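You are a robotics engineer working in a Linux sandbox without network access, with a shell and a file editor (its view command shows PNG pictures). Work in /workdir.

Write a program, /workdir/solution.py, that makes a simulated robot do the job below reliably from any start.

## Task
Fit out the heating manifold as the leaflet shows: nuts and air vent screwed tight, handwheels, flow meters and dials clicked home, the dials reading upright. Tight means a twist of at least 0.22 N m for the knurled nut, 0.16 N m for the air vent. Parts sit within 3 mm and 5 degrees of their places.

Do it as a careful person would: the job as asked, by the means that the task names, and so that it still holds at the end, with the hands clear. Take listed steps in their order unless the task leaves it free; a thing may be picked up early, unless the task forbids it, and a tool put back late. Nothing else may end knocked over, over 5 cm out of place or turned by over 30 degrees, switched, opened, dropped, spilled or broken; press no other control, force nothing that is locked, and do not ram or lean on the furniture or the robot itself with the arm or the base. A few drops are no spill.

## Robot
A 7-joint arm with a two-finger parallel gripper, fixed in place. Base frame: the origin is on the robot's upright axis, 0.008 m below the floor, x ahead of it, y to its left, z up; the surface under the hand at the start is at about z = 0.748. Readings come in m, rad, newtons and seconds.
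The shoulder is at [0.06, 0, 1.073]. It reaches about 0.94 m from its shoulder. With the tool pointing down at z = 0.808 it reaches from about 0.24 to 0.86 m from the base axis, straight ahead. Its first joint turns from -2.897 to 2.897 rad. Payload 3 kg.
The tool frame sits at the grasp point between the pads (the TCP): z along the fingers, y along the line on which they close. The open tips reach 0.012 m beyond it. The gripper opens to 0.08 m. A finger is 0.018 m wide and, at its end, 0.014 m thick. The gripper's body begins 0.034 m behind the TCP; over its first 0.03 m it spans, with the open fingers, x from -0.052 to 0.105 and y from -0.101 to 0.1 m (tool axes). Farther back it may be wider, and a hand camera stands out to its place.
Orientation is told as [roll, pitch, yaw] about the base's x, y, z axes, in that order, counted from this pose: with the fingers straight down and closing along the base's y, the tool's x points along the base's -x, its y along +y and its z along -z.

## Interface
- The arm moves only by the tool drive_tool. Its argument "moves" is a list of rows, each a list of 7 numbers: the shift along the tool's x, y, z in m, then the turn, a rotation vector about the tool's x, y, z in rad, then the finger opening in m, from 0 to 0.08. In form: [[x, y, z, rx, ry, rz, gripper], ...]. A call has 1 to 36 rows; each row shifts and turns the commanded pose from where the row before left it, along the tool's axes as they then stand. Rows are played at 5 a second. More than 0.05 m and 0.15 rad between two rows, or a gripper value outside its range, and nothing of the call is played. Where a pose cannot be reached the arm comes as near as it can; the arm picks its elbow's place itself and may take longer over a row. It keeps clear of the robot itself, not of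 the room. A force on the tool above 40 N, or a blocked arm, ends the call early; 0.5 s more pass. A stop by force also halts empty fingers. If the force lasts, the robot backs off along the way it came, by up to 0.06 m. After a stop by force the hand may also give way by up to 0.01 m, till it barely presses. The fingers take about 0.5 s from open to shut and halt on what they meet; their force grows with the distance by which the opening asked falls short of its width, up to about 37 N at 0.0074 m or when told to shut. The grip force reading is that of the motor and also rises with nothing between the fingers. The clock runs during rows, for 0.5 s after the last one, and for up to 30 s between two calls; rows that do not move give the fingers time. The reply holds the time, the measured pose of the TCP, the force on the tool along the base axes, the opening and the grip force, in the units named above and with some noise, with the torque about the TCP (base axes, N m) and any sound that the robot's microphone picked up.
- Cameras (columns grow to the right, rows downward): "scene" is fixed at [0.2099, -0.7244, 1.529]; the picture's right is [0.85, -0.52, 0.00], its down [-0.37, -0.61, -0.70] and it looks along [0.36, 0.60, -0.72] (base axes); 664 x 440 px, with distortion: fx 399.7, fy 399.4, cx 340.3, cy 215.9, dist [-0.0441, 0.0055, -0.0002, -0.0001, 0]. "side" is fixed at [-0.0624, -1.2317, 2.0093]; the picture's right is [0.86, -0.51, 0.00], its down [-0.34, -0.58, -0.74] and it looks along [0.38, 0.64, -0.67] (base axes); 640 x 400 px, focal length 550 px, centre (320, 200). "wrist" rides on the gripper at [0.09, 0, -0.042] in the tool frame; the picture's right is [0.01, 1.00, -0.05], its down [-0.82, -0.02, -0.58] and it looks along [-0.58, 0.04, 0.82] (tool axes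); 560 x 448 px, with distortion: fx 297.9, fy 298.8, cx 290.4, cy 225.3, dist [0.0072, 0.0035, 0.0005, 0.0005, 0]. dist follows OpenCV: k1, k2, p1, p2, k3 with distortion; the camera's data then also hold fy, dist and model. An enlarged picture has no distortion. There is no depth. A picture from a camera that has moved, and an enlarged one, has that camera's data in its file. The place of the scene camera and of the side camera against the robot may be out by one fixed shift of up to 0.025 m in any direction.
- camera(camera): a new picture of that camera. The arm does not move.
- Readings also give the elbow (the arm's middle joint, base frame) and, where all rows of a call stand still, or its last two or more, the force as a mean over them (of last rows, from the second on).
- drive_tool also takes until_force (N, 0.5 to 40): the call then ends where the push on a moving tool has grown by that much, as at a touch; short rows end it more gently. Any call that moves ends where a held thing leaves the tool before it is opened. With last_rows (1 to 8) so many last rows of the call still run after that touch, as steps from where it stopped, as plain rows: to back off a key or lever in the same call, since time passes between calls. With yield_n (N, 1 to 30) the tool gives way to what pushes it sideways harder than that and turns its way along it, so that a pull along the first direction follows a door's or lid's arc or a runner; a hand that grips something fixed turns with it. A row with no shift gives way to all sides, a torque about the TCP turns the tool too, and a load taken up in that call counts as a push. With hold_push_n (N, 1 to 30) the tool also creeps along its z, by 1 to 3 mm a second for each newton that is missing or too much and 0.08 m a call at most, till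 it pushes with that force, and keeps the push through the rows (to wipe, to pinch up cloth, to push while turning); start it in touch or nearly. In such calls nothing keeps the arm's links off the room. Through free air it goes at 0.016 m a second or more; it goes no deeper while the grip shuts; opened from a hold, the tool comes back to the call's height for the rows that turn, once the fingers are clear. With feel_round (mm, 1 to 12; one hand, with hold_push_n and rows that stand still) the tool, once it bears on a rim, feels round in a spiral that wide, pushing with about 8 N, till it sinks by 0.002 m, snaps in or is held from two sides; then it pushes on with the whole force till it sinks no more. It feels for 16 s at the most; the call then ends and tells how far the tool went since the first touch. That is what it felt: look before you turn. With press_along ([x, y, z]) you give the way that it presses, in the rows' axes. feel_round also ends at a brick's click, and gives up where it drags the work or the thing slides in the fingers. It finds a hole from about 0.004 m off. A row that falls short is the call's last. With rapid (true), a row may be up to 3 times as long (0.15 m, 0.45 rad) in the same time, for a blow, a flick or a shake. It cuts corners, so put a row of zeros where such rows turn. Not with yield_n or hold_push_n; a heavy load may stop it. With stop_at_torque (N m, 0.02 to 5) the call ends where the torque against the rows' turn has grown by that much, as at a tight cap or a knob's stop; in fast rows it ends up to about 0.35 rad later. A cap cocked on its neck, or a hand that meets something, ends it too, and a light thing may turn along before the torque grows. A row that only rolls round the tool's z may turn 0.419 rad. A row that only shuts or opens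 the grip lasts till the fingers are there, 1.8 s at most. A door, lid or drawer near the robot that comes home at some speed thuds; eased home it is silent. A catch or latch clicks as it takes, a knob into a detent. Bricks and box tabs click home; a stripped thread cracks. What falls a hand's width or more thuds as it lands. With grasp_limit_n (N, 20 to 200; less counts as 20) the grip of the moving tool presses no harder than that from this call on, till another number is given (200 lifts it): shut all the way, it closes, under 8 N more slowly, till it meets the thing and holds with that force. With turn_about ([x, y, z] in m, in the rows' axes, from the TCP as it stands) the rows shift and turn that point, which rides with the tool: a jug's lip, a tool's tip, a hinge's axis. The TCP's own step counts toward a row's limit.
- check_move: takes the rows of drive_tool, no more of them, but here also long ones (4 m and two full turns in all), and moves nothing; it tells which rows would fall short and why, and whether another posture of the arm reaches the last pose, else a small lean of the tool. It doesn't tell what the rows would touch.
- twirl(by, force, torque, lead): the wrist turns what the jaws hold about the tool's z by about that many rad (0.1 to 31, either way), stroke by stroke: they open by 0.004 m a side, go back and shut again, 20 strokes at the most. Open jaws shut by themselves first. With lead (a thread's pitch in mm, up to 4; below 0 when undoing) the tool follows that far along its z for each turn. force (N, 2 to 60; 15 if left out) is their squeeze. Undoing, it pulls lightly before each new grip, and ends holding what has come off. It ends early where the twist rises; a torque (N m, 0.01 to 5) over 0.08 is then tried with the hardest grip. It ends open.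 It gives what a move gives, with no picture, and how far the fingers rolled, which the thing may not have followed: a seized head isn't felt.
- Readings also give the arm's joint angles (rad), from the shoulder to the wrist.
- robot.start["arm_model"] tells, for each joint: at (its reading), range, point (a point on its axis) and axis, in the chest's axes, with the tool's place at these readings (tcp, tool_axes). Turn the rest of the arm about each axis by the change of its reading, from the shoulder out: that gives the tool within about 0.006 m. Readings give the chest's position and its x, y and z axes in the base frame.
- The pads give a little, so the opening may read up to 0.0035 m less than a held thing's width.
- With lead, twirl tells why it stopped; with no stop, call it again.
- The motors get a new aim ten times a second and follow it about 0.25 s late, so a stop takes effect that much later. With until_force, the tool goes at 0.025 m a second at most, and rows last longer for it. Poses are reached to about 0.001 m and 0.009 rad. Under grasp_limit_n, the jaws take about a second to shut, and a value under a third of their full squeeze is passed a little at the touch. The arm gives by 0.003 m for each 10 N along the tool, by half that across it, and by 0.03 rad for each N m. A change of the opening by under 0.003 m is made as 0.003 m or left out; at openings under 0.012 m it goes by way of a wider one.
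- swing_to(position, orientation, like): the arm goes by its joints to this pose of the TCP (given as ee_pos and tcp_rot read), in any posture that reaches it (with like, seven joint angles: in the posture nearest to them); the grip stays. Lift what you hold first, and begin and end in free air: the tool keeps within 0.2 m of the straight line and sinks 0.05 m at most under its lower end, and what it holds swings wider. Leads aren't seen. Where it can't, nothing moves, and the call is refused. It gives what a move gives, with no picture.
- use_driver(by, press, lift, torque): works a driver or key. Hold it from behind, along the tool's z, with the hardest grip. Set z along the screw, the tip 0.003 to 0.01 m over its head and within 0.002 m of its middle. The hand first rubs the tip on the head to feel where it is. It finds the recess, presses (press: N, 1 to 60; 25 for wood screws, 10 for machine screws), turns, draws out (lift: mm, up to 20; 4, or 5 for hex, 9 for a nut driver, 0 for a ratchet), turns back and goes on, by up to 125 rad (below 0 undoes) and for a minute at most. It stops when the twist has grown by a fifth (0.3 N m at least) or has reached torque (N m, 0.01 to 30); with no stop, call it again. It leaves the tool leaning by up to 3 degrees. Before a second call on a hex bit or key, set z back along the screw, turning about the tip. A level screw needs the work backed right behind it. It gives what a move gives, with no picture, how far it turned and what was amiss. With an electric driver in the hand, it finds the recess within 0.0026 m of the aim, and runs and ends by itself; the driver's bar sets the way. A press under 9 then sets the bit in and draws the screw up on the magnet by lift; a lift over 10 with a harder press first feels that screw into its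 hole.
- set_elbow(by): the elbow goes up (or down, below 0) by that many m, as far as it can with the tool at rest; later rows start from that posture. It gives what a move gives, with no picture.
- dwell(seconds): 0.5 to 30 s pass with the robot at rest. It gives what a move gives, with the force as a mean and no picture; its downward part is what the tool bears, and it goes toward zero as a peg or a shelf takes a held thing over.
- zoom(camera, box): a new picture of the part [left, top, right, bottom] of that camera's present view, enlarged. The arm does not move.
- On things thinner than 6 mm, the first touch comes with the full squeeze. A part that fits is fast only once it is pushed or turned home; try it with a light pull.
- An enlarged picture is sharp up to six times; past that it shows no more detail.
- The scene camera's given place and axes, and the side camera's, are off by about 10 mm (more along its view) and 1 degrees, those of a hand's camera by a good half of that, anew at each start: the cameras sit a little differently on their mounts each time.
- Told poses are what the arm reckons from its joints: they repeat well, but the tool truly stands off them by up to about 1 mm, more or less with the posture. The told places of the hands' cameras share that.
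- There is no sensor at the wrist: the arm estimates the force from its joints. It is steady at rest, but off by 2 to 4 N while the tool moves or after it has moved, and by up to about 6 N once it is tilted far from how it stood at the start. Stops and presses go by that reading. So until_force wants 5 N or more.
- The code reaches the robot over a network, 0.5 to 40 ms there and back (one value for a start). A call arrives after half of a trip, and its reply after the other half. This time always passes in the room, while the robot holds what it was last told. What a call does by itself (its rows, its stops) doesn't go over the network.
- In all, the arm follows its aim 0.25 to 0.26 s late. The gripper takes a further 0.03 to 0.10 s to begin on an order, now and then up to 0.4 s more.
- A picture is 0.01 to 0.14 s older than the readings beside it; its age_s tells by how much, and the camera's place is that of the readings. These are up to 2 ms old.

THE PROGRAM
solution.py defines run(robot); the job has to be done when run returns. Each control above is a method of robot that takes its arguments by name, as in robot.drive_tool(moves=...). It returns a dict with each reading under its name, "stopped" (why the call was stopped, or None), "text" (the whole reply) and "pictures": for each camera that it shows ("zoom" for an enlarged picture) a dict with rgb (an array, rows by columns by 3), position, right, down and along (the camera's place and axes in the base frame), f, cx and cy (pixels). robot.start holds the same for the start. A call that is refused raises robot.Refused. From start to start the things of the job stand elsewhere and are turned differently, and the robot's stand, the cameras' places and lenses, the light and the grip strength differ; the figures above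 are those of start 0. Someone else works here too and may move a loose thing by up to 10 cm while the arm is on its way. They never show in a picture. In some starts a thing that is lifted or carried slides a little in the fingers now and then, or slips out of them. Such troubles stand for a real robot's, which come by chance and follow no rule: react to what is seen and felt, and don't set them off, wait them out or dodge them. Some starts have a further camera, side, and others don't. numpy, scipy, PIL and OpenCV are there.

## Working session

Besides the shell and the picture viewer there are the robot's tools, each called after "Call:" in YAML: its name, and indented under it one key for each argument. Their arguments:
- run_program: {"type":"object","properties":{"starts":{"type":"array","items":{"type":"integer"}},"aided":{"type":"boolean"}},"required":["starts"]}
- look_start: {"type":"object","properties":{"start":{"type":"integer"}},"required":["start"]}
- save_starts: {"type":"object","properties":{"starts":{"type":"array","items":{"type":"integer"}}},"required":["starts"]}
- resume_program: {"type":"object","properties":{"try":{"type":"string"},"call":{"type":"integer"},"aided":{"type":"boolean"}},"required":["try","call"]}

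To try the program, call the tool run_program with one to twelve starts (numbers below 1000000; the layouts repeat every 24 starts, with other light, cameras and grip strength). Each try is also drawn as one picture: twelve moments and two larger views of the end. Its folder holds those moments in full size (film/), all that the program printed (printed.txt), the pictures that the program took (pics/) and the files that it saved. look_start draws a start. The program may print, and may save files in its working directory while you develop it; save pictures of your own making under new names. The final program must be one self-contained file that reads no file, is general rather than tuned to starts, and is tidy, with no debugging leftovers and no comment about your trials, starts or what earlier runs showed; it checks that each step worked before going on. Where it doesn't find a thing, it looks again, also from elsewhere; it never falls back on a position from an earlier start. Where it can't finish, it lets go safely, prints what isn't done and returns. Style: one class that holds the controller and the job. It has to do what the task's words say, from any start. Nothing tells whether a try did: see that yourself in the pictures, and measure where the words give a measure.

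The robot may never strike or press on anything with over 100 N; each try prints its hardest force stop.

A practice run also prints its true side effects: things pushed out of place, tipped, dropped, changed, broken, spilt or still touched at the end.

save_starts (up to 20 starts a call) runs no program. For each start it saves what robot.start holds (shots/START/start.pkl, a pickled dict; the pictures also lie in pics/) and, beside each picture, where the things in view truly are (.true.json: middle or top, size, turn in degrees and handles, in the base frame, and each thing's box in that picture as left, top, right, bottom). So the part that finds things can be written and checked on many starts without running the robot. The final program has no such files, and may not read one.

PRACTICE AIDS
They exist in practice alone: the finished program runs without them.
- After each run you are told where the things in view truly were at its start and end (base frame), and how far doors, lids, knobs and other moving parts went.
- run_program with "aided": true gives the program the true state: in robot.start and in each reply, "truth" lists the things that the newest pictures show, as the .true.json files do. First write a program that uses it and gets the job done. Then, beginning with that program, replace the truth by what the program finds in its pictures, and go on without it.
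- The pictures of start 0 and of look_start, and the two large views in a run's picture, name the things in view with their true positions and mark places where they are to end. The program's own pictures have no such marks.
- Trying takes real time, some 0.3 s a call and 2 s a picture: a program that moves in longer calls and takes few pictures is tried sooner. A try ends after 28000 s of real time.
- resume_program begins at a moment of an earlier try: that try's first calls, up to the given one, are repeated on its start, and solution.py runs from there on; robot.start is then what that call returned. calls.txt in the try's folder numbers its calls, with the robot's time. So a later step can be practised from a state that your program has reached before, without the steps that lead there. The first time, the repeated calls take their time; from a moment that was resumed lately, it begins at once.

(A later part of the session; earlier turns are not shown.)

View /workdir/tmp/a.png

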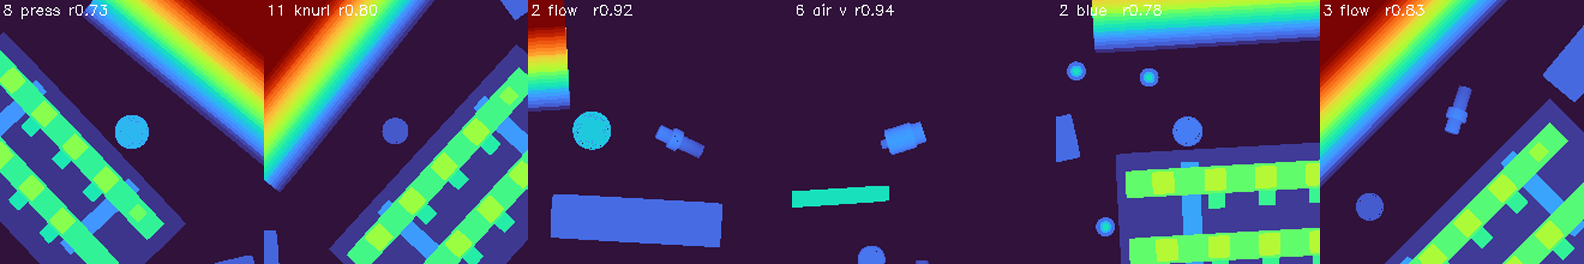

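```bash
cd /workdir && wc -l src/* && cat src/a_head.py src/b_arm.py
```

```text
  353 src/a_head.py
  137 src/b_arm.py
  407 src/c_see.py
  205 src/d_plan.py
  202 src/e_job.py
 1304 total
"""Fits out the heating manifold with a seven-joint arm, its gripper and its wrist camera.

The manifold serves as the target against which the wrist camera is calibrated. Loose parts are
found by matching their shapes to colours and edges, and grips are planned over a height map of
the bench. A part that cannot be taken the right way round is set down and taken again.

Shapes are given in millimetres at nominal size; places are in metres in the base frame.
"""
import contextlib
import functools
import itertools
from types import SimpleNamespace as Record

import cv2
import numpy as np
from scipy.optimize import least_squares
from scipy.spatial.transform import Rotation

MM = 0.001
X, Y, Z = np.eye(3)
DOWN = np.diag([-1.0, 1.0, -1.0])

# The arm: joint ranges and the links from shoulder to elbow, wrist and tool.
JOINT_RANGE = np.array([[-2.86, 2.86], [-1.72, 1.72], [-2.86, 2.86], [0.11, 3.03],
                        [-2.86, 2.86], [-0.57, 3.12], [-3.64, 2.07]])
SHOULDER = np.array([0.06, 0, 1.073])
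UPPER_ARM = np.array([0.0825, 0, 0.316])
FOREARM = np.array([-0.0825, 0, 0.384])
WRIST_TO_TOOL = np.array([-0.088, 0, 0.207])
FINGERTIP = 0.012
WIDE_OPEN = 0.08

# Boxes are (x0, x1, y0, y1, z0, z1). A finger's y counts outward from its pad.
FINGER = [(-9, 9, 0, 14, -6, 12), (-10, 10, 2, 21, -14, -6), (-10, 10, 4, 26, -34, -14)]
HAND = [(-19, 19, -101, 101, -60, -34), (-25, 25, -104, 104, -85, -60),
        (-32, 32, -104, 104, -126, -85), (-52, -30, -16, 16, -83, -47),
        (76, 96, -15, 15, -70, -41), (96, 110, -15, 15, -70, -52), (30, 80, -8, 8, -95, -60),
        (-45, 45, -50, 90, -200, -110)]

# The manifold: x runs along the bars, y away from the labels, z up from the bench.
FRONT, REAR = -40, 40
CIRCUITS = (-60, 0, 60)
DIAL_X, VENT_X, LABEL_Y, RIM = -122, 122, -86, 75
SOCKETS = np.array([(x, y, 0.0) for y in (REAR, FRONT) for x in (DIAL_X, *CIRCUITS)])
MANIFOLD = ([(-176, 176, -100, 76, 0, 8), (114, 130, 32, 48, 61, 71)]
            + [(x - 10, x + 10, -62, 62, 8, 31) for x in (-90, 90)]
            + [(-166, 156, y - 15, y + 15, 31, 61) for y in (FRONT, REAR)]
            + [(x - 12, x + 12, y - 12, y + 12, 61, RIM) for x, y, _ in SOCKETS]
            + [(x - 9, x + 9, y - 33, y - 15, 37, 55) for x in CIRCUITS for y in (FRONT, REAR)])

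# Materials: mean and spread of (brightness, redness, blueness), as logarithms against the bench.
BENCH, SHADOW, BRASS, STEM, WOOD, LIGHT, GREY, DARK, RED, BLUE, GREEN, YELLOW = range(12)
MATERIALS = np.float32([
    [(0.00, 0.00, 0.00), (0.12, 0.022, 0.028)], [(-0.40, -0.01, -0.02), (0.35, 0.026, 0.035)],
    [(0.20, 0.25, -0.38), (0.42, 0.09, 0.18)], [(-0.35, 0.23, -0.36), (0.60, 0.11, 0.22)],
    [(0.35, 0.27, -0.23), (0.45, 0.08, 0.13)], [(0.60, 0.13, 0.05), (0.32, 0.06, 0.08)],
    [(-0.05, 0.13, 0.03), (0.35, 0.11, 0.07)], [(-1.10, 0.11, 0.03), (0.55, 0.07, 0.08)],
    [(-0.25, 0.95, -0.16), (0.42, 0.28, 0.32)], [(-0.10, -0.32, 0.55), (0.55, 0.14, 0.16)],
    [(-0.10, -0.32, -0.37), (0.55, 0.11, 0.15)], [(0.30, 0.23, -0.65), (0.45, 0.09, 0.18)]])
WHEEL_COLOURS = {'blue handwheel': BLUE, 'green handwheel': GREEN, 'yellow handwheel': YELLOW}

# Flat faces are (corner, first side, second side, material); the first one is the best seen.
MANIFOLD_FACES = [((-176, -100, 8), (352, 0, 0), (0, 30, 0), LIGHT),
                  ((-176, -130, 0), (352, 0, 0), (0, 25, 0), BENCH),
                  ((-144, -55, 61), (288, 0, 0), (0, 30, 0), BRASS),
                  ((-144, 25, 61), (288, 0, 0), (0, 30, 0), BRASS)]
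LEAFLET_FACES = [((-210, -96, 2), (420, 0, 0), (0, 160, 261), LIGHT),
                 ((-210, -96, 0), (420, 0, 0), (0, 193, 0), LIGHT)]
BLOCK_FACES = [[((-100, -w / 2, h), (200, 0, 0), (0, w, 0), WOOD),
                ((-100, -w / 2, 0), (200, 0, 0), (0, 0, h), WOOD),
                ((-100, w / 2, 0), (0, 0, h), (200, 0, 0), WOOD),
                ((100, -w / 2, 0), (0, w, 0), (0, 0, h), WOOD),
                ((-100, -w / 2, 0), (0, 0, h), (0, w, 0), WOOD)] for w, h in ((50, 18), (18, 50))]

# Round things, from the foot up: (radius, height, material of the stretch that follows).
PROFILES = {
    'socket': [(0, 63, BRASS), (12, 63, BRASS), (12, 75.2, BRASS), (8.2, 74.5, STEM),
               (0, 74.5, STEM)],
    'valve insert': [(0, 0, BRASS), (7.8, 0, STEM), (7.8, 15, BRASS), (10.5, 15, BRASS),
                     (10.5, 19, BRASS), (6, 19, LIGHT), (6, 35, LIGHT), (3, 35, LIGHT),
                     (3, 46, LIGHT), (0, 46, LIGHT)],
    'knurled nut': [(0, 13, DARK), (6.8, 13, GREY), (12.5, 13, GREY), (12.5, 0, LIGHT),
                    (16, 0, GREY), (16, 15, LIGHT), (6.8, 15, DARK), (0, 15, DARK)],
    'air vent': [(0, 0, STEM), (9, 0, BRASS), (13, 0, BRASS), (13, 12.5, BRASS),
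                 (16, 14.5, BRASS), (16, 46, BRASS), (13, 48, BRASS), (5, 48, DARK),
                 (5, 55.5, DARK), (0, 55.5, DARK)],
    'flow meter': [(0, 0, BRASS), (7.8, 0, STEM), (7.8, 16, RED), (12, 16, RED), (12, 27, RED),
                   (7.5, 27, GREY), (7.5, 56, RED), (0, 56, RED)],
    **{name: [(0, 2, DARK), (3.3, 2, paint), (5.4, 0, paint), (17, 0, paint), (17, 19, paint),
              (15, 22, paint), (0, 22, paint)] for name, paint in WHEEL_COLOURS.items()},
    **{name: [(0, 0, BRASS), (7.8, 0, STEM), (7.8, 14, STEM), (10.5, 14, STEM), (10.5, 22, case),
              (22, 22, case), (22, 37, case), (19.5, 39.5, LIGHT), (0, 39.5, LIGHT)]
       for name, case in (('pressure gauge', DARK), ('thermometer', LIGHT))}}
SLENDER = ('valve insert', 'flow meter')    # these go into a socket from a leaning hand too
DIALS = ('pressure gauge', 'thermometer')
NEEDLE_FROM_UP = np.radians(125)
FACETS = 32     # round a dial's case; gripped between two of them it would turn

# rests: tilts in degrees in which a part can lie; rocks: from how far off it settles upright.
# holds: (radius, lower end, upper end) of a band to grip, and the height of the tool on it.
# meet, entered, home: the foot's height where it meets its seat, is surely in it, and ends.
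KINDS = {
    'valve insert': Record(count=3, rests=(0, 80, 105), rocks=10, holds=[(6, 19, 35, 35.5)],
                           meet=RIM, entered=66, home=60, fixing='loose'),
    'knurled nut': Record(count=3, rests=(0, 90, 180), rocks=15,
                          holds=[(16, 0, 15, 12), (16, 0, 15, 20)],
                          meet=106, entered=77, home=68, fixing='thread', twist=0.22),
    'air vent': Record(count=1, rests=(0, 90, 180), rocks=10,
                       holds=[(16, 15, 46, 40), (16, 15, 46, 28)],
                       meet=70.5, entered=68, home=60, fixing='thread', twist=0.16),
    'flow meter': Record(count=3, rests=(0, 99), rocks=5,
                         holds=[(7.5, 27, 56, 44), (7.5, 27, 56, 53), (12, 16, 27, 22)],
                         meet=RIM, entered=67, home=59, fixing='click'),
    **{name: Record(count=1, rests=(0, 90, 180), rocks=15, holds=[(17, 0, 19, 12), (17, 0, 19, 22)],
                    meet=106, entered=101, home=96, fixing='click') for name in WHEEL_COLOURS},
    **{name: Record(count=1, rests=(0, 58, 90, 180), rocks=5, holds=[(22, 22, 37, 34)],
                    meet=RIM, entered=67, home=61, fixing='click') for name in DIALS}}

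# The height map: cell size, half its width, and the margins by which obstacles are grown.
CELL, MAP_REACH = 0.0015, 0.75
MARGINS = (0, 0.0015, 0.0045, 0.009, 0.018)
TRAVEL_HEIGHT = 0.155
SCREW_TWIST = 0.3


def unit(vector):
    return vector / np.maximum(np.linalg.norm(vector, axis=-1, keepdims=True), 1e-9)


def heading(vector):
    return np.arctan2(vector[1], vector[0])


def turn(axis, angle):
    """Rotation matrices about the x, y or z axis (0, 1, 2) for any array of angles."""
    angle = np.asarray(angle, float)
    i, j = (axis + 1) % 3, (axis + 2) % 3
    matrix = np.zeros(angle.shape + (3, 3))
    matrix[..., axis, axis] = 1
    matrix[..., i, i] = matrix[..., j, j] = np.cos(angle)
    matrix[..., j, i], matrix[..., i, j] = np.sin(angle), -np.sin(angle)
    return matrix


def rotation(vector):
    return Rotation.from_rotvec(vector).as_matrix()


def angle_between(axes, other):
    return np.arccos(np.clip(((axes * other).sum() - 1) / 2, -1, 1))


def rotated(points, matrices):
    return points @ np.swapaxes(matrices, -1, -2)


def box_corners(box, margin=0):
    return np.array(list(itertools.product(*(np.reshape(box, (3, 2)) + [-margin, margin]))))


def box_points(boxes, spacing):
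    """Points on the surfaces of boxes."""
    points = []
    for box in boxes:
        ends = np.reshape(box, (3, 2))
        ticks = [np.linspace(a, b, int(np.ceil((b - a) / spacing)) + 1) for a, b in ends]
        for axis in range(3):
            grid = np.meshgrid(*ticks[:axis], ends[axis], *ticks[axis + 1:])
            points.append(np.stack(grid, -1).reshape(-1, 3))
    return np.unique(np.concatenate(points), axis=0)


def search(score, guess, span, count, rounds=7):
    """The best parameters within guess +- span and their score, by ever closer sampling."""
    random = np.random.default_rng(0)
    best, span = np.array([guess], float), np.array(span, float)
    for index in range(rounds):
        size = max(count // 4, 50) if index else count
        trials = best[random.integers(len(best), size=size)]
        trials = np.r_[best, trials + random.uniform(-1, 1, trials.shape) * span]
        scores = np.concatenate([score(trials[i:i + 500]) for i in range(0, len(trials), 500)])
        best = trials[np.argsort(-scores)[:max(3, size // 60)]]
        span = span * (0.55 if index else 0.28)
    return best[0], scores.max()


def forward(joints):
    """The tool's place and axes, the elbow and the wrist for one posture or many."""
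    q = np.asarray(joints, float).T
    upper = turn(2, q[0]) @ turn(1, q[1]) @ turn(2, q[2])
    fore = upper @ turn(1, q[3])
    hand = fore @ turn(2, q[4]) @ turn(1, q[5])
    elbow = SHOULDER + upper @ UPPER_ARM
    wrist = elbow + fore @ FOREARM
    return wrist + hand @ WRIST_TO_TOOL, hand @ turn(2, q[6]), elbow, wrist


def inverse(position, axes):
    """Elbow-up postures that reach a tool pose, solved for a fan of angles of the last joint."""
    reach = axes.T @ (position - SHOULDER)
    q7 = np.tile(np.radians(np.arange(0, 360, 2)) - heading(reach), 2)
    span = turn(2, q7) @ reach - WRIST_TO_TOOL
    upper, fore = np.linalg.norm(UPPER_ARM), np.linalg.norm(FOREARM)
    with np.errstate(invalid='ignore'):
        q4 = (np.arccos(((span ** 2).sum(1) - upper ** 2 - fore ** 2) / (2 * upper * fore))
              + np.arccos(unit(UPPER_ARM) @ unit(FOREARM)))
        arm = turn(1, -q4) @ UPPER_ARM + FOREARM
        sine = -span[:, 1] / arm[:, 0]
        cosine = np.repeat([1, -1], len(q7) // 2) * np.sqrt(1 - sine ** 2)
    q5 = np.arctan2(sine, cosine)
    q6 = np.arctan2(arm[:, 0] * cosine, arm[:, 2]) - np.arctan2(span[:, 0], span[:, 2])
    q4, q5, q6, q7 = np.array([q4, q5, q6, q7])[:, np.abs(q5) < 1.7]
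    ball = axes @ turn(2, -q7) @ turn(1, -q6) @ turn(2, -q5) @ turn(1, -q4)
    postures = np.concatenate([
        np.c_[np.arctan2(sign * ball[:, 1, 2], sign * ball[:, 0, 2]),
              sign * np.arccos(np.clip(ball[:, 2, 2], -1, 1)),
              np.arctan2(sign * ball[:, 2, 1], -sign * ball[:, 2, 0]), q4, q5, q6, q7]
        for sign in (1, -1)])
    low, high = JOINT_RANGE.T
    postures = (postures - low) % (2 * np.pi) + low
    return postures[((postures > low + 0.08) & (postures < high - 0.08)).all(1)
                    & (np.abs(postures[:, 2]) < 1.1)]


def middle_of(kind):
    """The height of a round part's centre of volume above its foot."""
    radius, height, _ = np.array(PROFILES[kind]).T
    slices = np.diff(height) * (radius[1:] + radius[:-1]) ** 2
    return slices @ (height[1:] + height[:-1]) / 2 / slices.sum()


@functools.cache
def skin(kind):
    """Points spiralling over a round part, their normals scaled by area, and their materials."""
    radius, height, material = np.array(PROFILES[kind]).T
    ends = np.r_[0, np.cumsum(np.hypot(np.diff(radius), np.diff(height)))]
    way = np.arange(0.01, ends[-1], 0.02)
    stretch, r = np.searchsorted(ends, way) - 1, np.interp(way, ends, radius)[:, None]
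    outward = turn(2, np.arange(len(way)) * np.pi * (3 - 5 ** 0.5))[:, :, 0]
    normals = unit(outward * np.diff(height)[stretch, None] - Z * np.diff(radius)[stretch, None])
    points = outward * r + Z * np.interp(way, ends, height)[:, None]
    return points, normals * r * 2 * np.pi * 0.02, material[stretch].astype(int)


def visible(kind, points, eye):
    """Which points of a round part are not hidden from the eye by the part itself."""
    section = np.zeros((400, 150), np.uint8)
    cv2.fillPoly(section, [np.int32(np.array(PROFILES[kind])[:, :2] * 5 + [0, 5])], 1)
    rays = points[:, None] + unit(eye - points)[:, None] * np.arange(1.5, 50, 1.5)[:, None]
    rows = np.clip(rays[..., 2] * 5 + 5, 0, 399).astype(int)
    columns = np.minimum(np.hypot(rays[..., 0], rays[..., 1]) * 5 + 2, 149).astype(int)
    return ~section[rows, columns].any(1)


@functools.cache
def patches(kind):
    """Points, materials and seen areas of a round part, for every ten degrees off its axis."""
    points, normals, materials = skin(kind)
    sights = []
    for direction in turn(1, np.radians(np.arange(0, 181, 10)))[:, :, 2]:
        area = np.cumsum(np.maximum(normals @ direction, 0))
        picked = np.searchsorted(area, (np.arange(120) + 0.5) / 120 * area[-1])
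        seen = visible(kind, points[picked], 300 * direction)
        sights.append((points[picked], materials[picked], seen * area[-1] / 120))
    return [np.array(column) for column in zip(*sights)]


def facing(foot, axis, eye):
    """A round part's frame with z along its axis and x towards the eye."""
    side = unit(np.cross(axis, eye - foot))
    return np.stack(np.broadcast_arrays(np.cross(side, axis), side, axis), -1)


def project(view, points):
    local = (points - view.eye) @ (view.axes @ view.lens.T)
    return local[..., :2] / np.maximum(local[..., 2:], MM)


def unproject(view, pixels, height):
    """Where the rays through pixels meet a level plane."""
    rays = np.insert(pixels, 2, 1, -1) @ np.linalg.inv(view.axes @ view.lens.T)
    return view.eye + rays * (height - view.eye[2]) / np.minimum(rays[..., 2:], -0.01)


def in_picture(view, points):
    pixels = project(view, points)
    return ((pixels > 5) & (pixels < np.array(view.rgb.shape[1::-1]) - 5)).all(-1)


def sample(view, image, points):
    """An image's values at a two-dimensional array of points in space."""
    return cv2.remap(image, np.float32(project(view, points)), None, cv2.INTER_LINEAR)


def odds_at(view, points, materials):
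    pixels = np.clip(project(view, points) + 0.5, 0, np.array(view.rgb.shape[1::-1]) - 1)
    return view.odds[pixels[..., 1].astype(int), pixels[..., 0].astype(int), materials]


def silhouette(view, solids):
    """The pixels covered by convex solids, each given by points that span it."""
    mask = np.zeros(view.rgb.shape[:2], np.uint8)
    for points in solids:
        depth = (points - view.eye) @ view.axes[:, 2] - 0.005
        cuts = [(points[i] * depth[j] - points[j] * depth[i]) / (depth[j] - depth[i])
                for i in np.flatnonzero(depth < 0) for j in np.flatnonzero(depth > 0)]
        if (depth > 0).any():
            pixels = project(view, np.vstack([points[depth > 0], *cuts]))
            cv2.fillConvexPoly(mask, cv2.convexHull(np.int32(pixels + 0.5)), 1)
    return mask > 0


def edge_map(rgb, blur):
    """The colour gradient's structure tensor, evened out for local contrast and grain."""
    image = cv2.GaussianBlur(np.log(np.float32(rgb) + 40), (0, 0), blur)
    dx, dy = (cv2.Scharr(image, -1, order, 1 - order, scale=1 / 32) for order in (1, 0))
    tensor = np.dstack([(dx * dx).sum(2), (dx * dy).sum(2), (dy * dy).sum(2)])
    energy = tensor[..., 0] + tensor[..., 2]
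    around = cv2.GaussianBlur(energy, (0, 0), 3 * blur) + 8 * np.median(energy) + 1e-5
    return tensor / around[..., None]


def edge_match(view, points, tangents):
    """A function that tells how well slightly moved copies of these edges lie on seen ones."""
    along = unit(project(view, points + tangents * MM) - project(view, points))
    across = np.c_[along[:, 1] ** 2, -2 * along[:, 0] * along[:, 1], along[:, 0] ** 2]
    across *= in_picture(view, points)[:, None]
    count = max(across.any(1).sum(), len(points) / 4)

    def match(copies, coarse=False):
        tensor = sample(view, view.edges[coarse], copies)
        return np.sqrt(np.maximum((tensor * across).sum(-1), 0)).sum(-1) / count
    return match


def against_bench(rgb, bench):
    """Brightness, redness and blueness of each pixel against the bench's own colour there."""
    tone = np.log(cv2.GaussianBlur(np.float32(rgb), (0, 0), 0.8) + 8)
    tone = tone @ np.float32([[1 / 3, 1, 0], [1 / 3, -1, -1], [1 / 3, 0, 1]])
    y, x = np.float32(np.indices(bench.shape)) / 300 - 1
    basis = np.dstack([x ** i * y ** j for i in range(3) for j in range(3 - i)])
    step = bench.sum() // 5000 + 1
    terms, tones = basis[bench][::step], tone[bench][::step]
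    trials = tones[::len(tones) // 60 + 1]
    votes = (np.linalg.norm((tones - trials[:, None]) / [4, 1, 1], axis=2) < 0.05).sum(1)
    usual, shading = trials[votes.argmax()], np.zeros((6, 3), np.float32)
    for _ in range(4):
        alike = np.linalg.norm((tones - usual - terms @ shading) / [4, 1, 1], axis=1) < 0.07
        normal = terms[alike].T @ terms[alike] + 5 * np.eye(6, dtype=np.float32)
        shading = np.linalg.solve(normal, terms[alike].T @ (tones[alike] - usual))
    return tone - usual - basis @ shading


class ManifoldFitter:
    """The controller and the job. A step that does not work raises RuntimeError."""

    def __init__(self, robot):
        self.robot = robot
        self.finger_points = box_points(FINGER, 4.6) * MM
        self.hand_points = box_points(HAND, 10) * MM
        self.mount = np.zeros(6)                    # error of the wrist camera's told pose
        self.origin = np.array([0, 0, 0.748])       # the manifold's foot, at bench height
        self.frame, self.scale = np.eye(3), MM      # its axes; metres per nominal millimetre
        self.fixtures, self.blocks = [], []         # convex solids on the bench
        self.parts, self.fitted = [], []
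        self.tried = []                             # grips that came to nothing
        self.heights, self.spots = None, []
        self.held, self.jaws, self.sounds = None, WIDE_OPEN, ''
        self.aim = np.zeros(3), DOWN                # the pose that the arm was last told to hold
        self.read(robot.start)
        wrist = robot.start['pictures']['wrist']
        self.camera = np.array([wrist['position'] - self.position, wrist['along']]) @ self.axes

    # ---- Moving the arm

    def read(self, reply):
        """Takes in the readings of a reply and notices when the held part has gone."""
        self.position = np.array(reply['ee_pos'], float)
        self.axes = Rotation.from_euler('xyz', reply['tcp_rot']).as_matrix() @ DOWN
        self.joints = np.array(reply['joint angles'], float)
        self.opening = reply['opening']
        self.sounds += str(reply.get('heard', ''))
        # Friction keeps the tool a little off its aim; any more means that the aim was reset.
        position, axes = self.aim
        self.aim = (np.where(np.abs(position - self.position) < 0.001, position, self.position),
                    axes if angle_between(axes, self.axes) < 0.015 else self.axes)
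        if self.held and self.opening < 0.003:
            kind, self.held = self.held.kind, None
            raise RuntimeError(f'the {kind} slipped out of the fingers')
        return reply

    def move(self, position, axes=None, speed=0.15, rest=2, **options):
        """Drives the tool along a straight line; tells whether it was stopped on the way."""
        start, frame = self.aim
        axes = frame if axes is None else axes
        shift, twist = (position - start) @ frame, Rotation.from_matrix(frame.T @ axes).as_rotvec()
        count = max(np.linalg.norm(shift) / (0.2 * speed), np.linalg.norm(twist) / 0.12)
        count = int(np.clip(np.ceil(count), 1, 36 - rest))
        rows, shifted, turned = [], np.zeros(3), np.zeros(3)
        for share in np.arange(1, count + 1) / count:
            # Rows are played to four decimals, so each makes up for the rounding before it.
            step = np.round(rotation(turned).T @ (shift * share - shifted), 4)
            spin = np.round(twist * share - turned, 4)
            shifted, turned = shifted + rotation(turned) @ step, turned + spin
            rows.append([*step.tolist(), *spin.tolist(), self.jaws])
        rows += [[0] * 6 + [self.jaws]] * rest
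        self.aim = position, axes
        return bool(self.read(self.robot.drive_tool(moves=rows, **options))['stopped'])

    def go(self, position, axes=None, speed=0.15, within=0.003):
        """Moves through free air and corrects until the tool reads as being there."""
        for _ in range(3):
            if self.move(position, axes, speed):
                raise RuntimeError('the arm was stopped on its way')
            if np.linalg.norm(position - self.position) < within:
                return
        if np.linalg.norm(position - self.position) > within + 0.003:
            raise RuntimeError('the arm fell short of a pose')

    def feel_down(self, position, force=8, speed=0.012):
        """Moves gently until something is touched; tells whether it was."""
        return self.move(position, speed=speed, rest=0, until_force=force)

    def feel_round(self):
        self.read(self.robot.drive_tool(moves=[[0] * 6 + [self.jaws]] * 5, hold_push_n=8,
                                        feel_round=5, press_along=(-self.axes[2]).tolist()))

    def set_jaws(self, opening):
        self.jaws = float(np.clip(opening, 0, WIDE_OPEN))
        return self.read(self.robot.drive_tool(moves=[[0] * 6 + [self.jaws]] * 2))

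    def overhead(self, position, axes):
        """The place above a pose from which the hand and its load pass over everything."""
        hang = max(0.04, -(self.hand_points @ axes[2]).min())
        return np.r_[position[:2], max(position[2], self.origin[2] + TRAVEL_HEIGHT + hang)]

    def rise(self):
        target = self.overhead(self.position, self.axes)
        if target[2] > self.position[2] + 0.005:
            self.go(target, speed=0.12, within=0.02)

    def swing(self, posture):
        """Goes to a posture by the joints, by a higher or nearer way if the direct one is tight."""
        for least, detour in itertools.product((5, 4, 3), range(6)):
            start, middle = self.joints, (self.joints + posture) / 2
            lift = np.array([0, -0.3, 0, 0, 0, 0, 0])
            near = np.array([heading(forward(middle)[3]), -0.1, 0, 2.2, 0, 0.9, middle[6]])
            stops = [[], [middle + lift / 2], [middle + lift], [near], [start + lift, posture + lift],
                     [start + lift, near, posture + lift]][detour] + [posture]
            if min(map(self.swing_room, [start] + stops, stops)) >= least:
                with contextlib.suppress(self.robot.Refused):
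                    for joints in stops:
                        self.swing_straight(joints)
                    return
        raise RuntimeError('the arm found no free way')

    def swing_straight(self, posture):
        """Turns all joints evenly to a posture, in legs over which the tool's path bends little."""
        for count in range(1, 7):
            stops = np.linspace(self.joints, posture, count + 1)
            paths = [forward(np.linspace(*leg, 20))[0] for leg in itertools.pairwise(stops)]
            if all(np.linalg.norm(path - np.linspace(path[0], path[-1], 20), axis=1).max() < 0.15
                   and path[:, 2].min() > path[[0, -1], 2].min() - 0.03 for path in paths):
                break
        for joints in stops[1:]:
            position, axes = forward(joints)[:2]
            angles = Rotation.from_matrix(axes @ DOWN).as_euler('xyz')
            reply = self.robot.swing_to(position=position.tolist(), orientation=angles.tolist(),
                                        like=joints.tolist())
            self.aim = position, axes
            if self.read(reply)['stopped']:
                raise RuntimeError('the arm was stopped in a swing')

    def swing_room(self, start, end):
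        """The least room round the hand and its load between two postures."""
        places, axes = forward(np.linspace(start, end, 40))[:2]
        points = np.r_[self.hand_points, box_points([(-40, 40, -55, 55, 0, 45)], 20) * MM]
        return self.room((rotated(points, axes) + places[:, None]).reshape(-1, 3))

    def visit(self, position, yaw, pitch=0.0):
        """Swings to a viewpoint, as near to the place and the yaw as the arm can, and looks."""
        for share, change in itertools.product((1, 0.9, 0.8), (0, 0.3, -0.3, 0.7, -0.7, 1.3, -1.3)):
            axes = turn(2, yaw + change) @ turn(1, pitch) @ DOWN
            reach = self.reach(position * [share, share, 1], axes, from_above=False)
            if reach and self.swing_room(reach.posture, reach.posture) == len(MARGINS):
                self.swing(reach.posture)
                self.set_jaws(self.jaws if self.held else WIDE_OPEN)
                break
        return self.look()
```

```bash
cd /workdir && cat src/c_see.py
```

```text
    # ---- Pictures

    def look(self):
        return self.view_of(self.robot.camera(camera='wrist')['pictures']['wrist'])

    def view_of(self, picture):
        """A picture freed of distortion, with its camera's pose and its edges."""
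        lens = np.array([[picture['f'], 0, picture['cx'] - 0.5],
                         [0, picture.get('fy', picture['f']), picture['cy'] - 0.5], [0, 0, 1]])
        maps = cv2.initUndistortRectifyMap(lens, np.float64(picture.get('dist', np.zeros(5))),
                                           None, lens, picture['rgb'].shape[1::-1], cv2.CV_32FC1)
        rgb = cv2.remap(picture['rgb'], *maps, cv2.INTER_CUBIC, borderMode=cv2.BORDER_REPLICATE)
        axes = Rotation.from_matrix(np.c_[picture['right'], picture['down'], picture['along']])
        fingers = [(box_corners(box, 2) * MM + Y * self.opening / 2) * [1, side, 1]
                   for box in FINGER for side in (1, -1)]
        view = Record(rgb=rgb, lens=lens, told=(np.array(picture['position']), axes.as_matrix()),
                      edges=[edge_map(rgb, blur) for blur in (0.8, 2)],
                      fingers=[self.position + finger @ self.axes.T for finger in fingers])
        return self.remount(view)

    def remount(self, view):
        """Corrects a view's pose by what is known of the camera's mount."""
        eye, axes = view.told
        view.eye, view.axes = eye + axes @ self.mount[:3], axes @ rotation(self.mount[3:])
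        return view

    def classify(self, view, centre):
        """Gives each pixel its log odds for each material; none where known things show."""
        known = silhouette(view, view.fingers + self.fixtures + self.blocks
                           + [self.body(part) for part in self.fitted])
        known = cv2.dilate(np.uint8(known), np.ones((7, 7))) > 0
        pixels = np.dstack(np.indices(known.shape)[::-1])
        near = np.linalg.norm(unproject(view, pixels, centre[2]) - centre, axis=2) < 0.3
        bench = near & ~known if (near & ~known).sum() > 3000 else ~known
        tone = against_bench(view.rgb, bench)
        odds = np.dstack([-0.5 * (((tone - mean) / spread) ** 2).sum(2) - np.log(spread.prod())
                          for mean, spread in MATERIALS])
        bare = np.maximum(odds[..., BENCH], odds[..., SHADOW])
        floor = np.where(odds[..., BENCH] > 5, np.float32(-4), np.float32(-2))
        odds = np.maximum(odds - np.maximum(bare, -0.5)[..., None], floor[..., None])
        odds[..., BENCH] = odds[..., SHADOW] = np.clip(bare - 3, -4, 3)
        odds[known] = odds[[0, -1]] = odds[:, [0, -1]] = 0
        view.odds = odds
        return view

    @staticmethod
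    def drop_surroundings(view):
        """Takes the odds from all that runs out of the picture: floor, walls, other benches."""
        things = np.uint8(view.odds[..., BRASS:].max(2) > 0)
        _, labels = cv2.connectedComponents(cv2.erode(things, np.ones((5, 5))))
        outer = np.setdiff1d(np.r_[labels[[4, -5]].ravel(), labels[:, [4, -5]].ravel()], 0)
        view.odds[cv2.dilate(np.uint8(np.isin(labels, outer)), np.ones((9, 9))) > 0] = 0

    def blob(self, view, mask, size):
        """The pixel round which a mask is densest over a size in metres, and how dense."""
        blur = size * view.lens[0, 0] / (view.eye[2] - self.origin[2])
        _, density, _, pixel = cv2.minMaxLoc(cv2.GaussianBlur(np.float32(mask), (0, 0), blur))
        return density, np.array(pixel)

    @staticmethod
    def explain(views, solid):
        """Takes the odds from the pixels that a newly found thing accounts for."""
        for view in views:
            view.odds[cv2.dilate(np.uint8(silhouette(view, [solid])), np.ones((7, 7))) > 0] = 0

    def match_faces(self, views, faces, guess, span):
        """Finds (x, y, yaw, scale) of a flat-faced thing by colour, then by its first face."""
        corner, first, second, materials = map(np.array, zip(*faces))
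        shares = (0.5 + np.arange(800)[:, None] * [0.7548777, 0.5698403]) % 1
        sides, normals = np.stack([first, second], 1), np.cross(first, second)
        points = corner[:, None] + shares @ sides
        corners = (corner[:, None] + [(0, 0), (1, 0), (1, 1), (0, 1)] @ sides).reshape(-1, 3)

        def placed(poses, shape):
            feet = np.insert(poses[:, :2], 2, self.origin[2], 1)
            return rotated(shape, turn(2, poses[:, 2])) * poses[:, 3, None, None] + feet[:, None]

        def evidence(poses, count=None):
            places = placed(poses, points[:, :count].reshape(-1, 3))
            total, places = 0, places.reshape(len(poses), len(faces), -1, 3)
            outward = rotated(normals, turn(2, poses[:, 2]))[..., None]
            for view in views:
                area = np.maximum(unit(view.eye - places) @ outward, 0)[..., 0]
                total = total + (area * odds_at(view, places, materials[:, None])).mean(2).sum(1)
            return total * (poses[:, 3] / MM) ** 2

        pose, _ = search(lambda poses: evidence(poses, 100), guess, span, 3000, rounds=5)
        pose, weight = search(evidence, pose, np.minimum(span, [0.02, 0.02, 0.08, 0.08 * MM]), 300)
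        rim = np.linspace(corners[:4], corners[[1, 2, 3, 0]], 40).reshape(-1, 3)
        along = np.tile(unit(corners[[1, 2, 3, 0]] - corners[:4]), (40, 1)) @ turn(2, pose[2]).T
        matches = [edge_match(view, placed(pose[None], rim)[0], along) for view in views]
        doubt = 0.02 * np.abs(first[0]).max() * MM
        pose, _ = search(lambda poses: sum(match(placed(poses, rim)) for match in matches),
                         pose, np.minimum(span, [doubt, doubt, 0.02, 0.03 * MM]), 1000)
        return Record(pose=pose, evidence=weight, solid=placed(pose[None], corners)[0])

    def body(self, part, every=25):
        """Points on the surface of a part where it is now."""
        frame = facing(part.foot, part.axis, SHOULDER)
        return part.foot + skin(part.kind)[0][::every] @ frame.T * self.scale

    def outline(self, view, kind, foot, axis):
        """Points and tangents of the edges that a round thing shows in a view."""
        frame = facing(foot, axis, view.eye)
        eye = (view.eye - foot) @ frame / self.scale
        points, tangents = [], []
        for (last_radius, last_height, _), (radius, height, _) in itertools.pairwise(
                PROFILES[kind] if kind in KINDS else PROFILES[kind][1:]):
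            ring = turn(2, np.linspace(0, 2 * np.pi, radius and int(3 * radius + 25), False))
            points.append(ring[:, :, 0] * radius + Z * height)
            tangents.append(ring[:, :, 1])
            if radius == last_radius < eye[0]:
                levels = np.arange(last_height + 0.6, height, 1.2 / unit(eye)[0])[:, None]
                for side in turn(2, np.arccos(radius / eye[0]) * np.array([1, -1]))[:, :, 0]:
                    points.append(side * radius + Z * levels)
                    tangents.append(Z * np.ones_like(levels))
        points, tangents = np.concatenate(points), np.concatenate(tangents)
        seen = visible(kind, points, eye)
        return foot + points[seen] @ frame.T * self.scale, tangents[seen] @ frame.T

    def centre_on_edges(self, view, kind, foot, span):
        """Shifts an upright round thing sideways onto its edges; gives its foot and the match."""
        points, tangents = self.outline(view, kind, foot, Z)
        match = edge_match(view, points, tangents)
        shift, score = search(lambda shifts: match(points + shifts[:, None]),
                              np.zeros(3), [span, span, 0], 150)
        return foot + shift, score * in_picture(view, points).all()

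    def colour_evidence(self, view, kind, feet, axes):
        """For poses of a part: its odds summed over its seen area in mm2, and that area."""
        slant = np.degrees(np.arccos(np.clip((unit(view.eye - feet) * axes).sum(1), -1, 1)))
        points, materials, areas = (table[np.int32(slant / 10 + 0.5)] for table in patches(kind))
        places = feet[:, None] + rotated(points, facing(feet, axes, view.eye)) * self.scale
        odds = odds_at(view, places, materials)
        return (odds * areas).sum(1), ((odds != 0) * areas).sum(1)

    def resting(self, kind, tilt, poses):
        """Feet and axes of a part that rests on the bench, its middle at (x, y, heading)."""
        radius, height, _ = np.array(PROFILES[kind]).T
        lean = np.radians(tilt)
        axes = turn(2, poses[:, 2]) @ [np.sin(lean), 0, np.cos(lean)]
        level = self.origin[2] + (radius * np.sin(lean) - height * np.cos(lean)).max() * self.scale
        feet = poses[:, :2] - axes[:, :2] * middle_of(kind) * self.scale
        return np.insert(feet, 2, level, 1), axes

    def match_colours(self, view, kind, tilt, guess):
        def evidence(poses):
            return self.colour_evidence(view, kind, *self.resting(kind, tilt, poses))[0]

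        pose, weight = search(evidence, guess, [0.02, 0.02, 1.5], 250 if tilt % 180 else 100, 5)
        return Record(kind=kind, tilt=tilt, pose=pose, evidence=weight)

    def match_edges(self, view, part):
        """A copy of a resting part with its pose refined, rated by its edges and its colours."""
        (foot,), (axis,) = self.resting(part.kind, part.tilt, part.pose[None])
        pivot = np.r_[part.pose[:2], 0]
        points, tangents = self.outline(view, part.kind, foot, axis)
        match = edge_match(view, points, tangents)

        def score(changes):
            shifts = (pivot + changes * [1, 1, 0])[:, None]
            return match(rotated(points - pivot, turn(2, changes[:, 2])) + shifts)

        swivel, count = (0.15, 1000) if part.tilt % 180 else (0, 400)
        change, edges = search(score, np.zeros(3), [0.004, 0.004, swivel], count)
        feet, axes = self.resting(part.kind, part.tilt, (part.pose + change)[None])
        (evidence,), (area,) = self.colour_evidence(view, part.kind, feet, axes)
        return Record(kind=part.kind, tilt=part.tilt, pose=part.pose + change, foot=feet[0],
                      axis=axes[0], evidence=evidence, edges=edges, colours=evidence / (area + 50),
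                      merit=evidence * edges ** 3)

    def identify(self, view, pixel):
        """The part and resting pose that best explain what shows round a pixel."""
        trials = []
        for kind in filter(self.wanted, KINDS):
            for tilt in KINDS[kind].rests:
                (foot,), (axis,) = self.resting(kind, tilt, np.zeros((1, 3)))
                x, y, _ = unproject(view, pixel, foot[2] + axis[2] * middle_of(kind) * self.scale)
                trials += [self.match_colours(view, kind, tilt, [x, y, yaw])
                           for yaw in ((0, np.pi) if tilt % 180 else (0,))]
        trials.sort(key=lambda part: -part.evidence)
        rivals = [part for part in trials[1:10] if part.evidence > 0.55 * trials[0].evidence]
        return max((self.match_edges(view, part) for part in trials[:1] + rivals),
                   key=lambda part: part.merit)

    def wanted(self, kind):
        """How many parts of a kind are still to be fitted."""
        return KINDS[kind].count - sum(part.kind == kind for part in self.fitted)

    def stands_alone(self, solid):
        """Whether a solid lies mostly clear of the things that are known to be there."""
        own, *others = (cv2.convexHull(np.float32(points[:, :2] / MM)) for points in
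                        [solid, *map(self.body, self.parts), *self.fixtures, *self.blocks])
        overlap = sum(max(cv2.intersectConvexConvex(own, other)[0], 0) for other in others)
        return overlap < 0.35 * cv2.contourArea(own)

    def credible(self, part):
        return (part.evidence > 300 and part.colours > 0.5 and part.edges + part.colours / 10 > 1
                and self.stands_alone(self.body(part)))

    def find_parts(self, views, centre, reach):
        """Adds to the loose parts all others that the views show within reach of a point."""
        for view in views:
            pixels = np.dstack(np.indices(view.rgb.shape[:2])[::-1])
            ground = unproject(view, pixels, self.origin[2] + 0.015)
            untried = np.linalg.norm((ground - centre)[..., :2], axis=2) < reach
            for _ in range(25):
                density, pixel = self.blob(view, untried & (view.odds[..., BRASS:].max(2) > 2),
                                           0.007)
                if density < 0.25:
                    break
                spot = ground[pixel[1], pixel[0]]
                untried &= np.linalg.norm(ground - spot, axis=2) > 0.015
                seen = [self.identify(view, pixel)]
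                middle = self.body(seen[0]).mean(0)
                around = middle + box_points([(-30, 30, -30, 30, 0, 0)], 6) * MM
                seen += [self.identify(other, project(other, middle)) for other in views
                         if other is not view and (odds_at(other, around, BENCH) != 0).mean() > 0.6]
                part = max(filter(self.credible, seen), key=lambda part: part.merit, default=None)
                if part:
                    self.parts.append(part)
                    self.explain(views, self.body(part))

    # ---- Finding the manifold and the things round it

    def find_manifold(self):
        """Spots the manifold in any picture and returns a view of it from above."""
        given = (self.view_of(picture) for picture in self.robot.start['pictures'].values())
        swept = (self.visit(turn(2, yaw) @ [0.45, 0, self.origin[2] + 0.36], yaw)
                 for yaw in (0, 0.7, -0.7))
        for view in itertools.chain(given, swept):
            centre = unproject(view, view.lens[:2, 2], self.origin[2])
            found = self.match_faces([self.classify(view, centre)], MANIFOLD_FACES,
                                     [*centre[:2], heading(centre) - np.pi / 2, MM],
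                                     [0.22, 0.22, 0.6, 0])
            x, y, yaw, _ = found.pose
            if found.evidence < 20000 or not 0.4 < np.hypot(x, y) < 0.85:
                continue
            centre = np.array([x, y, self.origin[2]])
            view = self.visit(centre + 0.33 * Z, yaw - np.pi / 2, 0.6)
            found = self.match_faces([self.classify(view, centre)], MANIFOLD_FACES, found.pose,
                                     [0.08, 0.08, 0.1, 0.1 * MM])
            if found.evidence > 60000:
                self.origin[:2], self.scale = found.pose[:2], found.pose[3]
                self.frame = turn(2, found.pose[2])
                return view
        raise RuntimeError('the manifold was not found')

    def on_manifold(self, points):
        return self.origin + np.asarray(points) @ self.frame.T * self.scale

    def sight_sockets(self, view):
        """Which sockets a view shows, and the pixels of the middles of their rims."""
        feet = self.on_manifold(SOCKETS)
        points, tangents = (np.concatenate(column)[::3] for column in
                            zip(*(self.outline(view, 'socket', foot, Z) for foot in feet)))
        match = edge_match(view, points, tangents)

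        def moved(changes, shape):
            turned = rotated(shape - self.origin, turn(2, changes[:, 3]))
            return turned + self.origin + changes[:, None, :3]

        change, _ = search(lambda changes: match(moved(changes, points), coarse=True),
                           np.zeros(4), [0.018, 0.018, 0.025, 0.02], 6000)
        change, _ = search(lambda changes: match(moved(changes, points)),
                           change, [0.002, 0.002, 0.004, 0.01], 600)
        feet, scores = map(np.array, zip(*(self.centre_on_edges(view, 'socket', foot, 0.0015)
                                           for foot in moved(change[None], feet)[0])))
        rims = project(view, feet + RIM * self.scale * Z)
        return Record(told=view.told, lens=view.lens, sockets=SOCKETS[scores > 0.7],
                      pixels=rims[scores > 0.7])

    def adjust(self, sightings, bench, doubt):
        """Solves for the manifold's pose and size and the camera's mount; gives pixel errors."""
        prior = np.r_[self.origin[:2], bench, heading(self.frame[:, 0]), 1, np.zeros(6)]
        spread = np.array([1, 1, doubt, 1, 0.1, 0.005, 0.005, 0.012, 0.01, 0.01, 0.01])

        def errors(state):
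            self.origin, self.frame = state[:3].copy(), turn(2, state[3])
            self.scale, self.mount = state[4] * MM, state[5:].copy()
            return np.concatenate([project(self.remount(seen),
                                           self.on_manifold(seen.sockets + RIM * Z)) - seen.pixels
                                   for seen in sightings]).ravel()

        best = least_squares(lambda state: np.r_[errors(state) / 0.7, (state - prior) / spread],
                             prior, loss='soft_l1', x_scale=spread)
        return errors(best.x)

    def calibrate(self, overview):
        """Looks at the sockets from all round until the views agree on them."""
        sightings, bench = [self.sight_sockets(overview)], self.origin[2]
        stations = [(0, 0.14, np.pi), (0, 0.14, 1.6), (-0.05, 0.22, 0), (0, 0.14, -1.3),
                    (0, 0.14, 0), (0, 0.18, 0.8), (0, 0.18, 2.4), (-0.03, 0.18, -0.6)]
        self.adjust(sightings, bench, 0.01)
        for offset, height, yaw in stations:
            view = self.visit(self.origin + self.frame @ [0, offset, height],
                              heading(self.frame[:, 1]) + yaw)
            sightings.append(self.sight_sockets(view))
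            errors = self.adjust(sightings, bench, 0.01)
            count = sightings[-1].pixels.size
            if count < 8 or np.median(np.abs(errors[-count:])) > 1.5:
                sightings.pop()
                self.adjust(sightings, bench, 0.01)
            if len(sightings) == 6:
                return sightings
        raise RuntimeError('the views of the manifold do not agree')

    def touch_bench(self):
        """The height of the bench, felt with the fingertips on a free spot."""
        spot, axes = self.spots[0], turn(2, heading(self.frame[:, 1])) @ DOWN
        self.jaws = 0.02
        self.go(np.r_[spot[:2], self.position[2]], axes, within=0.01)
        self.go(spot + (FINGERTIP + 0.03) * Z, within=0.01)
        if not any(self.feel_down(spot + (FINGERTIP + level) * Z, force=6, speed=speed)
                   for level, speed in ((0.009, 0.01), (-0.009, 0.003))):
            raise RuntimeError('the bench is not where it was seen')
        self.read(self.robot.dwell(seconds=0.5))
        return self.position[2] - FINGERTIP

    def survey(self, attempt=0):
        """Looks over the bench from above and finds all loose things; each attempt elsewhere."""
        self.rise()
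        shift, views = (0, 0.07, -0.07)[attempt % 3], []
        for x, y, pitch in [(0, 0, 0.7), (-0.33, 0, 0.75), (-0.32, -0.16, 0.6),
                            (0, -0.18, 0.6), (0.32, -0.16, 0.6), (0.33, 0, 0.75)]:
            position = self.origin + self.frame @ [x + shift, y, 0.33]
            yaw = heading(self.frame[:, 1] + unit(position * [1, 1, 0])) + np.pi
            views.append(self.visit(position, yaw, pitch))
        self.take_stock(views)

    def take_stock(self, views):
        """Finds the leaflet, the wooden blocks and the parts in views from above."""
        self.blocks, self.parts = [], []
        for view in views:
            self.classify(view, (self.origin + np.r_[view.eye[:2], self.origin[2]]) / 2)
        if len(self.fixtures) == len(MANIFOLD):
            guess = [*self.on_manifold([0, 300, 0])[:2], heading(self.frame[:, 0]), MM]
            leaflet = self.match_faces(views, LEAFLET_FACES, guess, [0.15, 0.15, 0.25, 0.07 * MM])
            self.fixtures.append(leaflet.solid)
            self.explain(views, leaflet.solid)
        for view in views:
            self.drop_surroundings(view)
        for view in views * 2:
            density, pixel = self.blob(view, view.odds[..., WOOD] > 2, 0.04)
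            if density > 0.12:
                guess = [*unproject(view, pixel, self.origin[2] + 0.02)[:2], 0, self.scale]
                block = max((self.match_faces(views, faces, guess, [0.09, 0.09, np.pi / 2, 0])
                             for faces in BLOCK_FACES), key=lambda found: found.evidence)
                if block.evidence > 12000 and self.stands_alone(block.solid):
                    self.blocks.append(block.solid)
                    self.explain(views, block.solid)
        self.find_parts(views, self.origin, 0.68)
        self.map_obstacles()

    def read_labels(self, view):
        """The handwheels in the order of the colours of the circuits' labels."""
        label = box_points([(-20, 20, LABEL_Y - 7, LABEL_Y + 7, 8, 8)], 1)

        def agreement(order):
            return sum((odds_at(view, self.on_manifold(label + x * X), WHEEL_COLOURS[name]) > 0)
                       .sum() for x, name in zip(CIRCUITS, order))
        return max(itertools.permutations(WHEEL_COLOURS), key=agreement)

    def read_dial(self, view, dial):
        """The direction of the top of a standing dial's scale, from its red needle at zero."""
        hub = dial.foot + PROFILES[dial.kind][-1][1] * self.scale * Z
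        size = np.array(view.rgb.shape[1::-1])
        middle = np.clip(project(view, hub), size / 7, size * 6 / 7)
        box = np.int32(np.r_[middle - size / 7, middle + size / 7]).tolist()
        close = self.view_of(self.robot.zoom(camera='wrist', box=box)['pictures']['zoom'])
        redness = np.log(np.float32(close.rgb) + 20) @ np.float32([1, -0.5, -0.5])
        redness = cv2.GaussianBlur(redness, (0, 0), 2)
        needle = np.arange(3, 14, 0.25)[:, None] * X

        def score(lines):
            points = rotated(needle + lines[:, 1, None, None] * Y, turn(2, lines[:, 0]))
            return sample(close, redness, hub + points * self.scale).mean(1)

        (angle, _), peak = search(score, [0, 0], [np.pi, 1], 1500, rounds=10)
        if peak < score(np.array([[angle + 2, 0]]))[0] + 0.08:
            raise RuntimeError(f'the needle of the {dial.kind} was not seen')
        return turn(2, angle - NEEDLE_FROM_UP) @ X


    def inspect(self, target, kind):
        """Looks closely at a part and its neighbours; returns the nearest one of a kind."""
        view = self.classify(self.look(), target.foot)
        known, self.parts = [part for part in self.parts if part is not target], []
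        for part in sorted(known, key=lambda part: np.linalg.norm(part.foot - view.eye)):
            near = np.linalg.norm(part.foot - target.foot) < 0.12
            if near and in_picture(view, self.body(part)).all():
                again = self.match_edges(view, part)
                if again.colours < -1:
                    continue
                part = again if self.credible(again) else part
            self.parts.append(part)
            self.explain([view], self.body(part))
        self.find_parts([view], target.foot, 0.13)
        found = [part for part in self.parts
                 if part.kind == kind and in_picture(view, self.body(part)).mean() > 0.7]
        if not found:
            raise RuntimeError(f'the {kind} is not where it was thought to be')
        part = min(found, key=lambda part: np.linalg.norm(part.pose[:2] - target.pose[:2]))
        if part.kind in DIALS and part.tilt == 0:
            part.up = self.read_dial(view, part)
        return part
```

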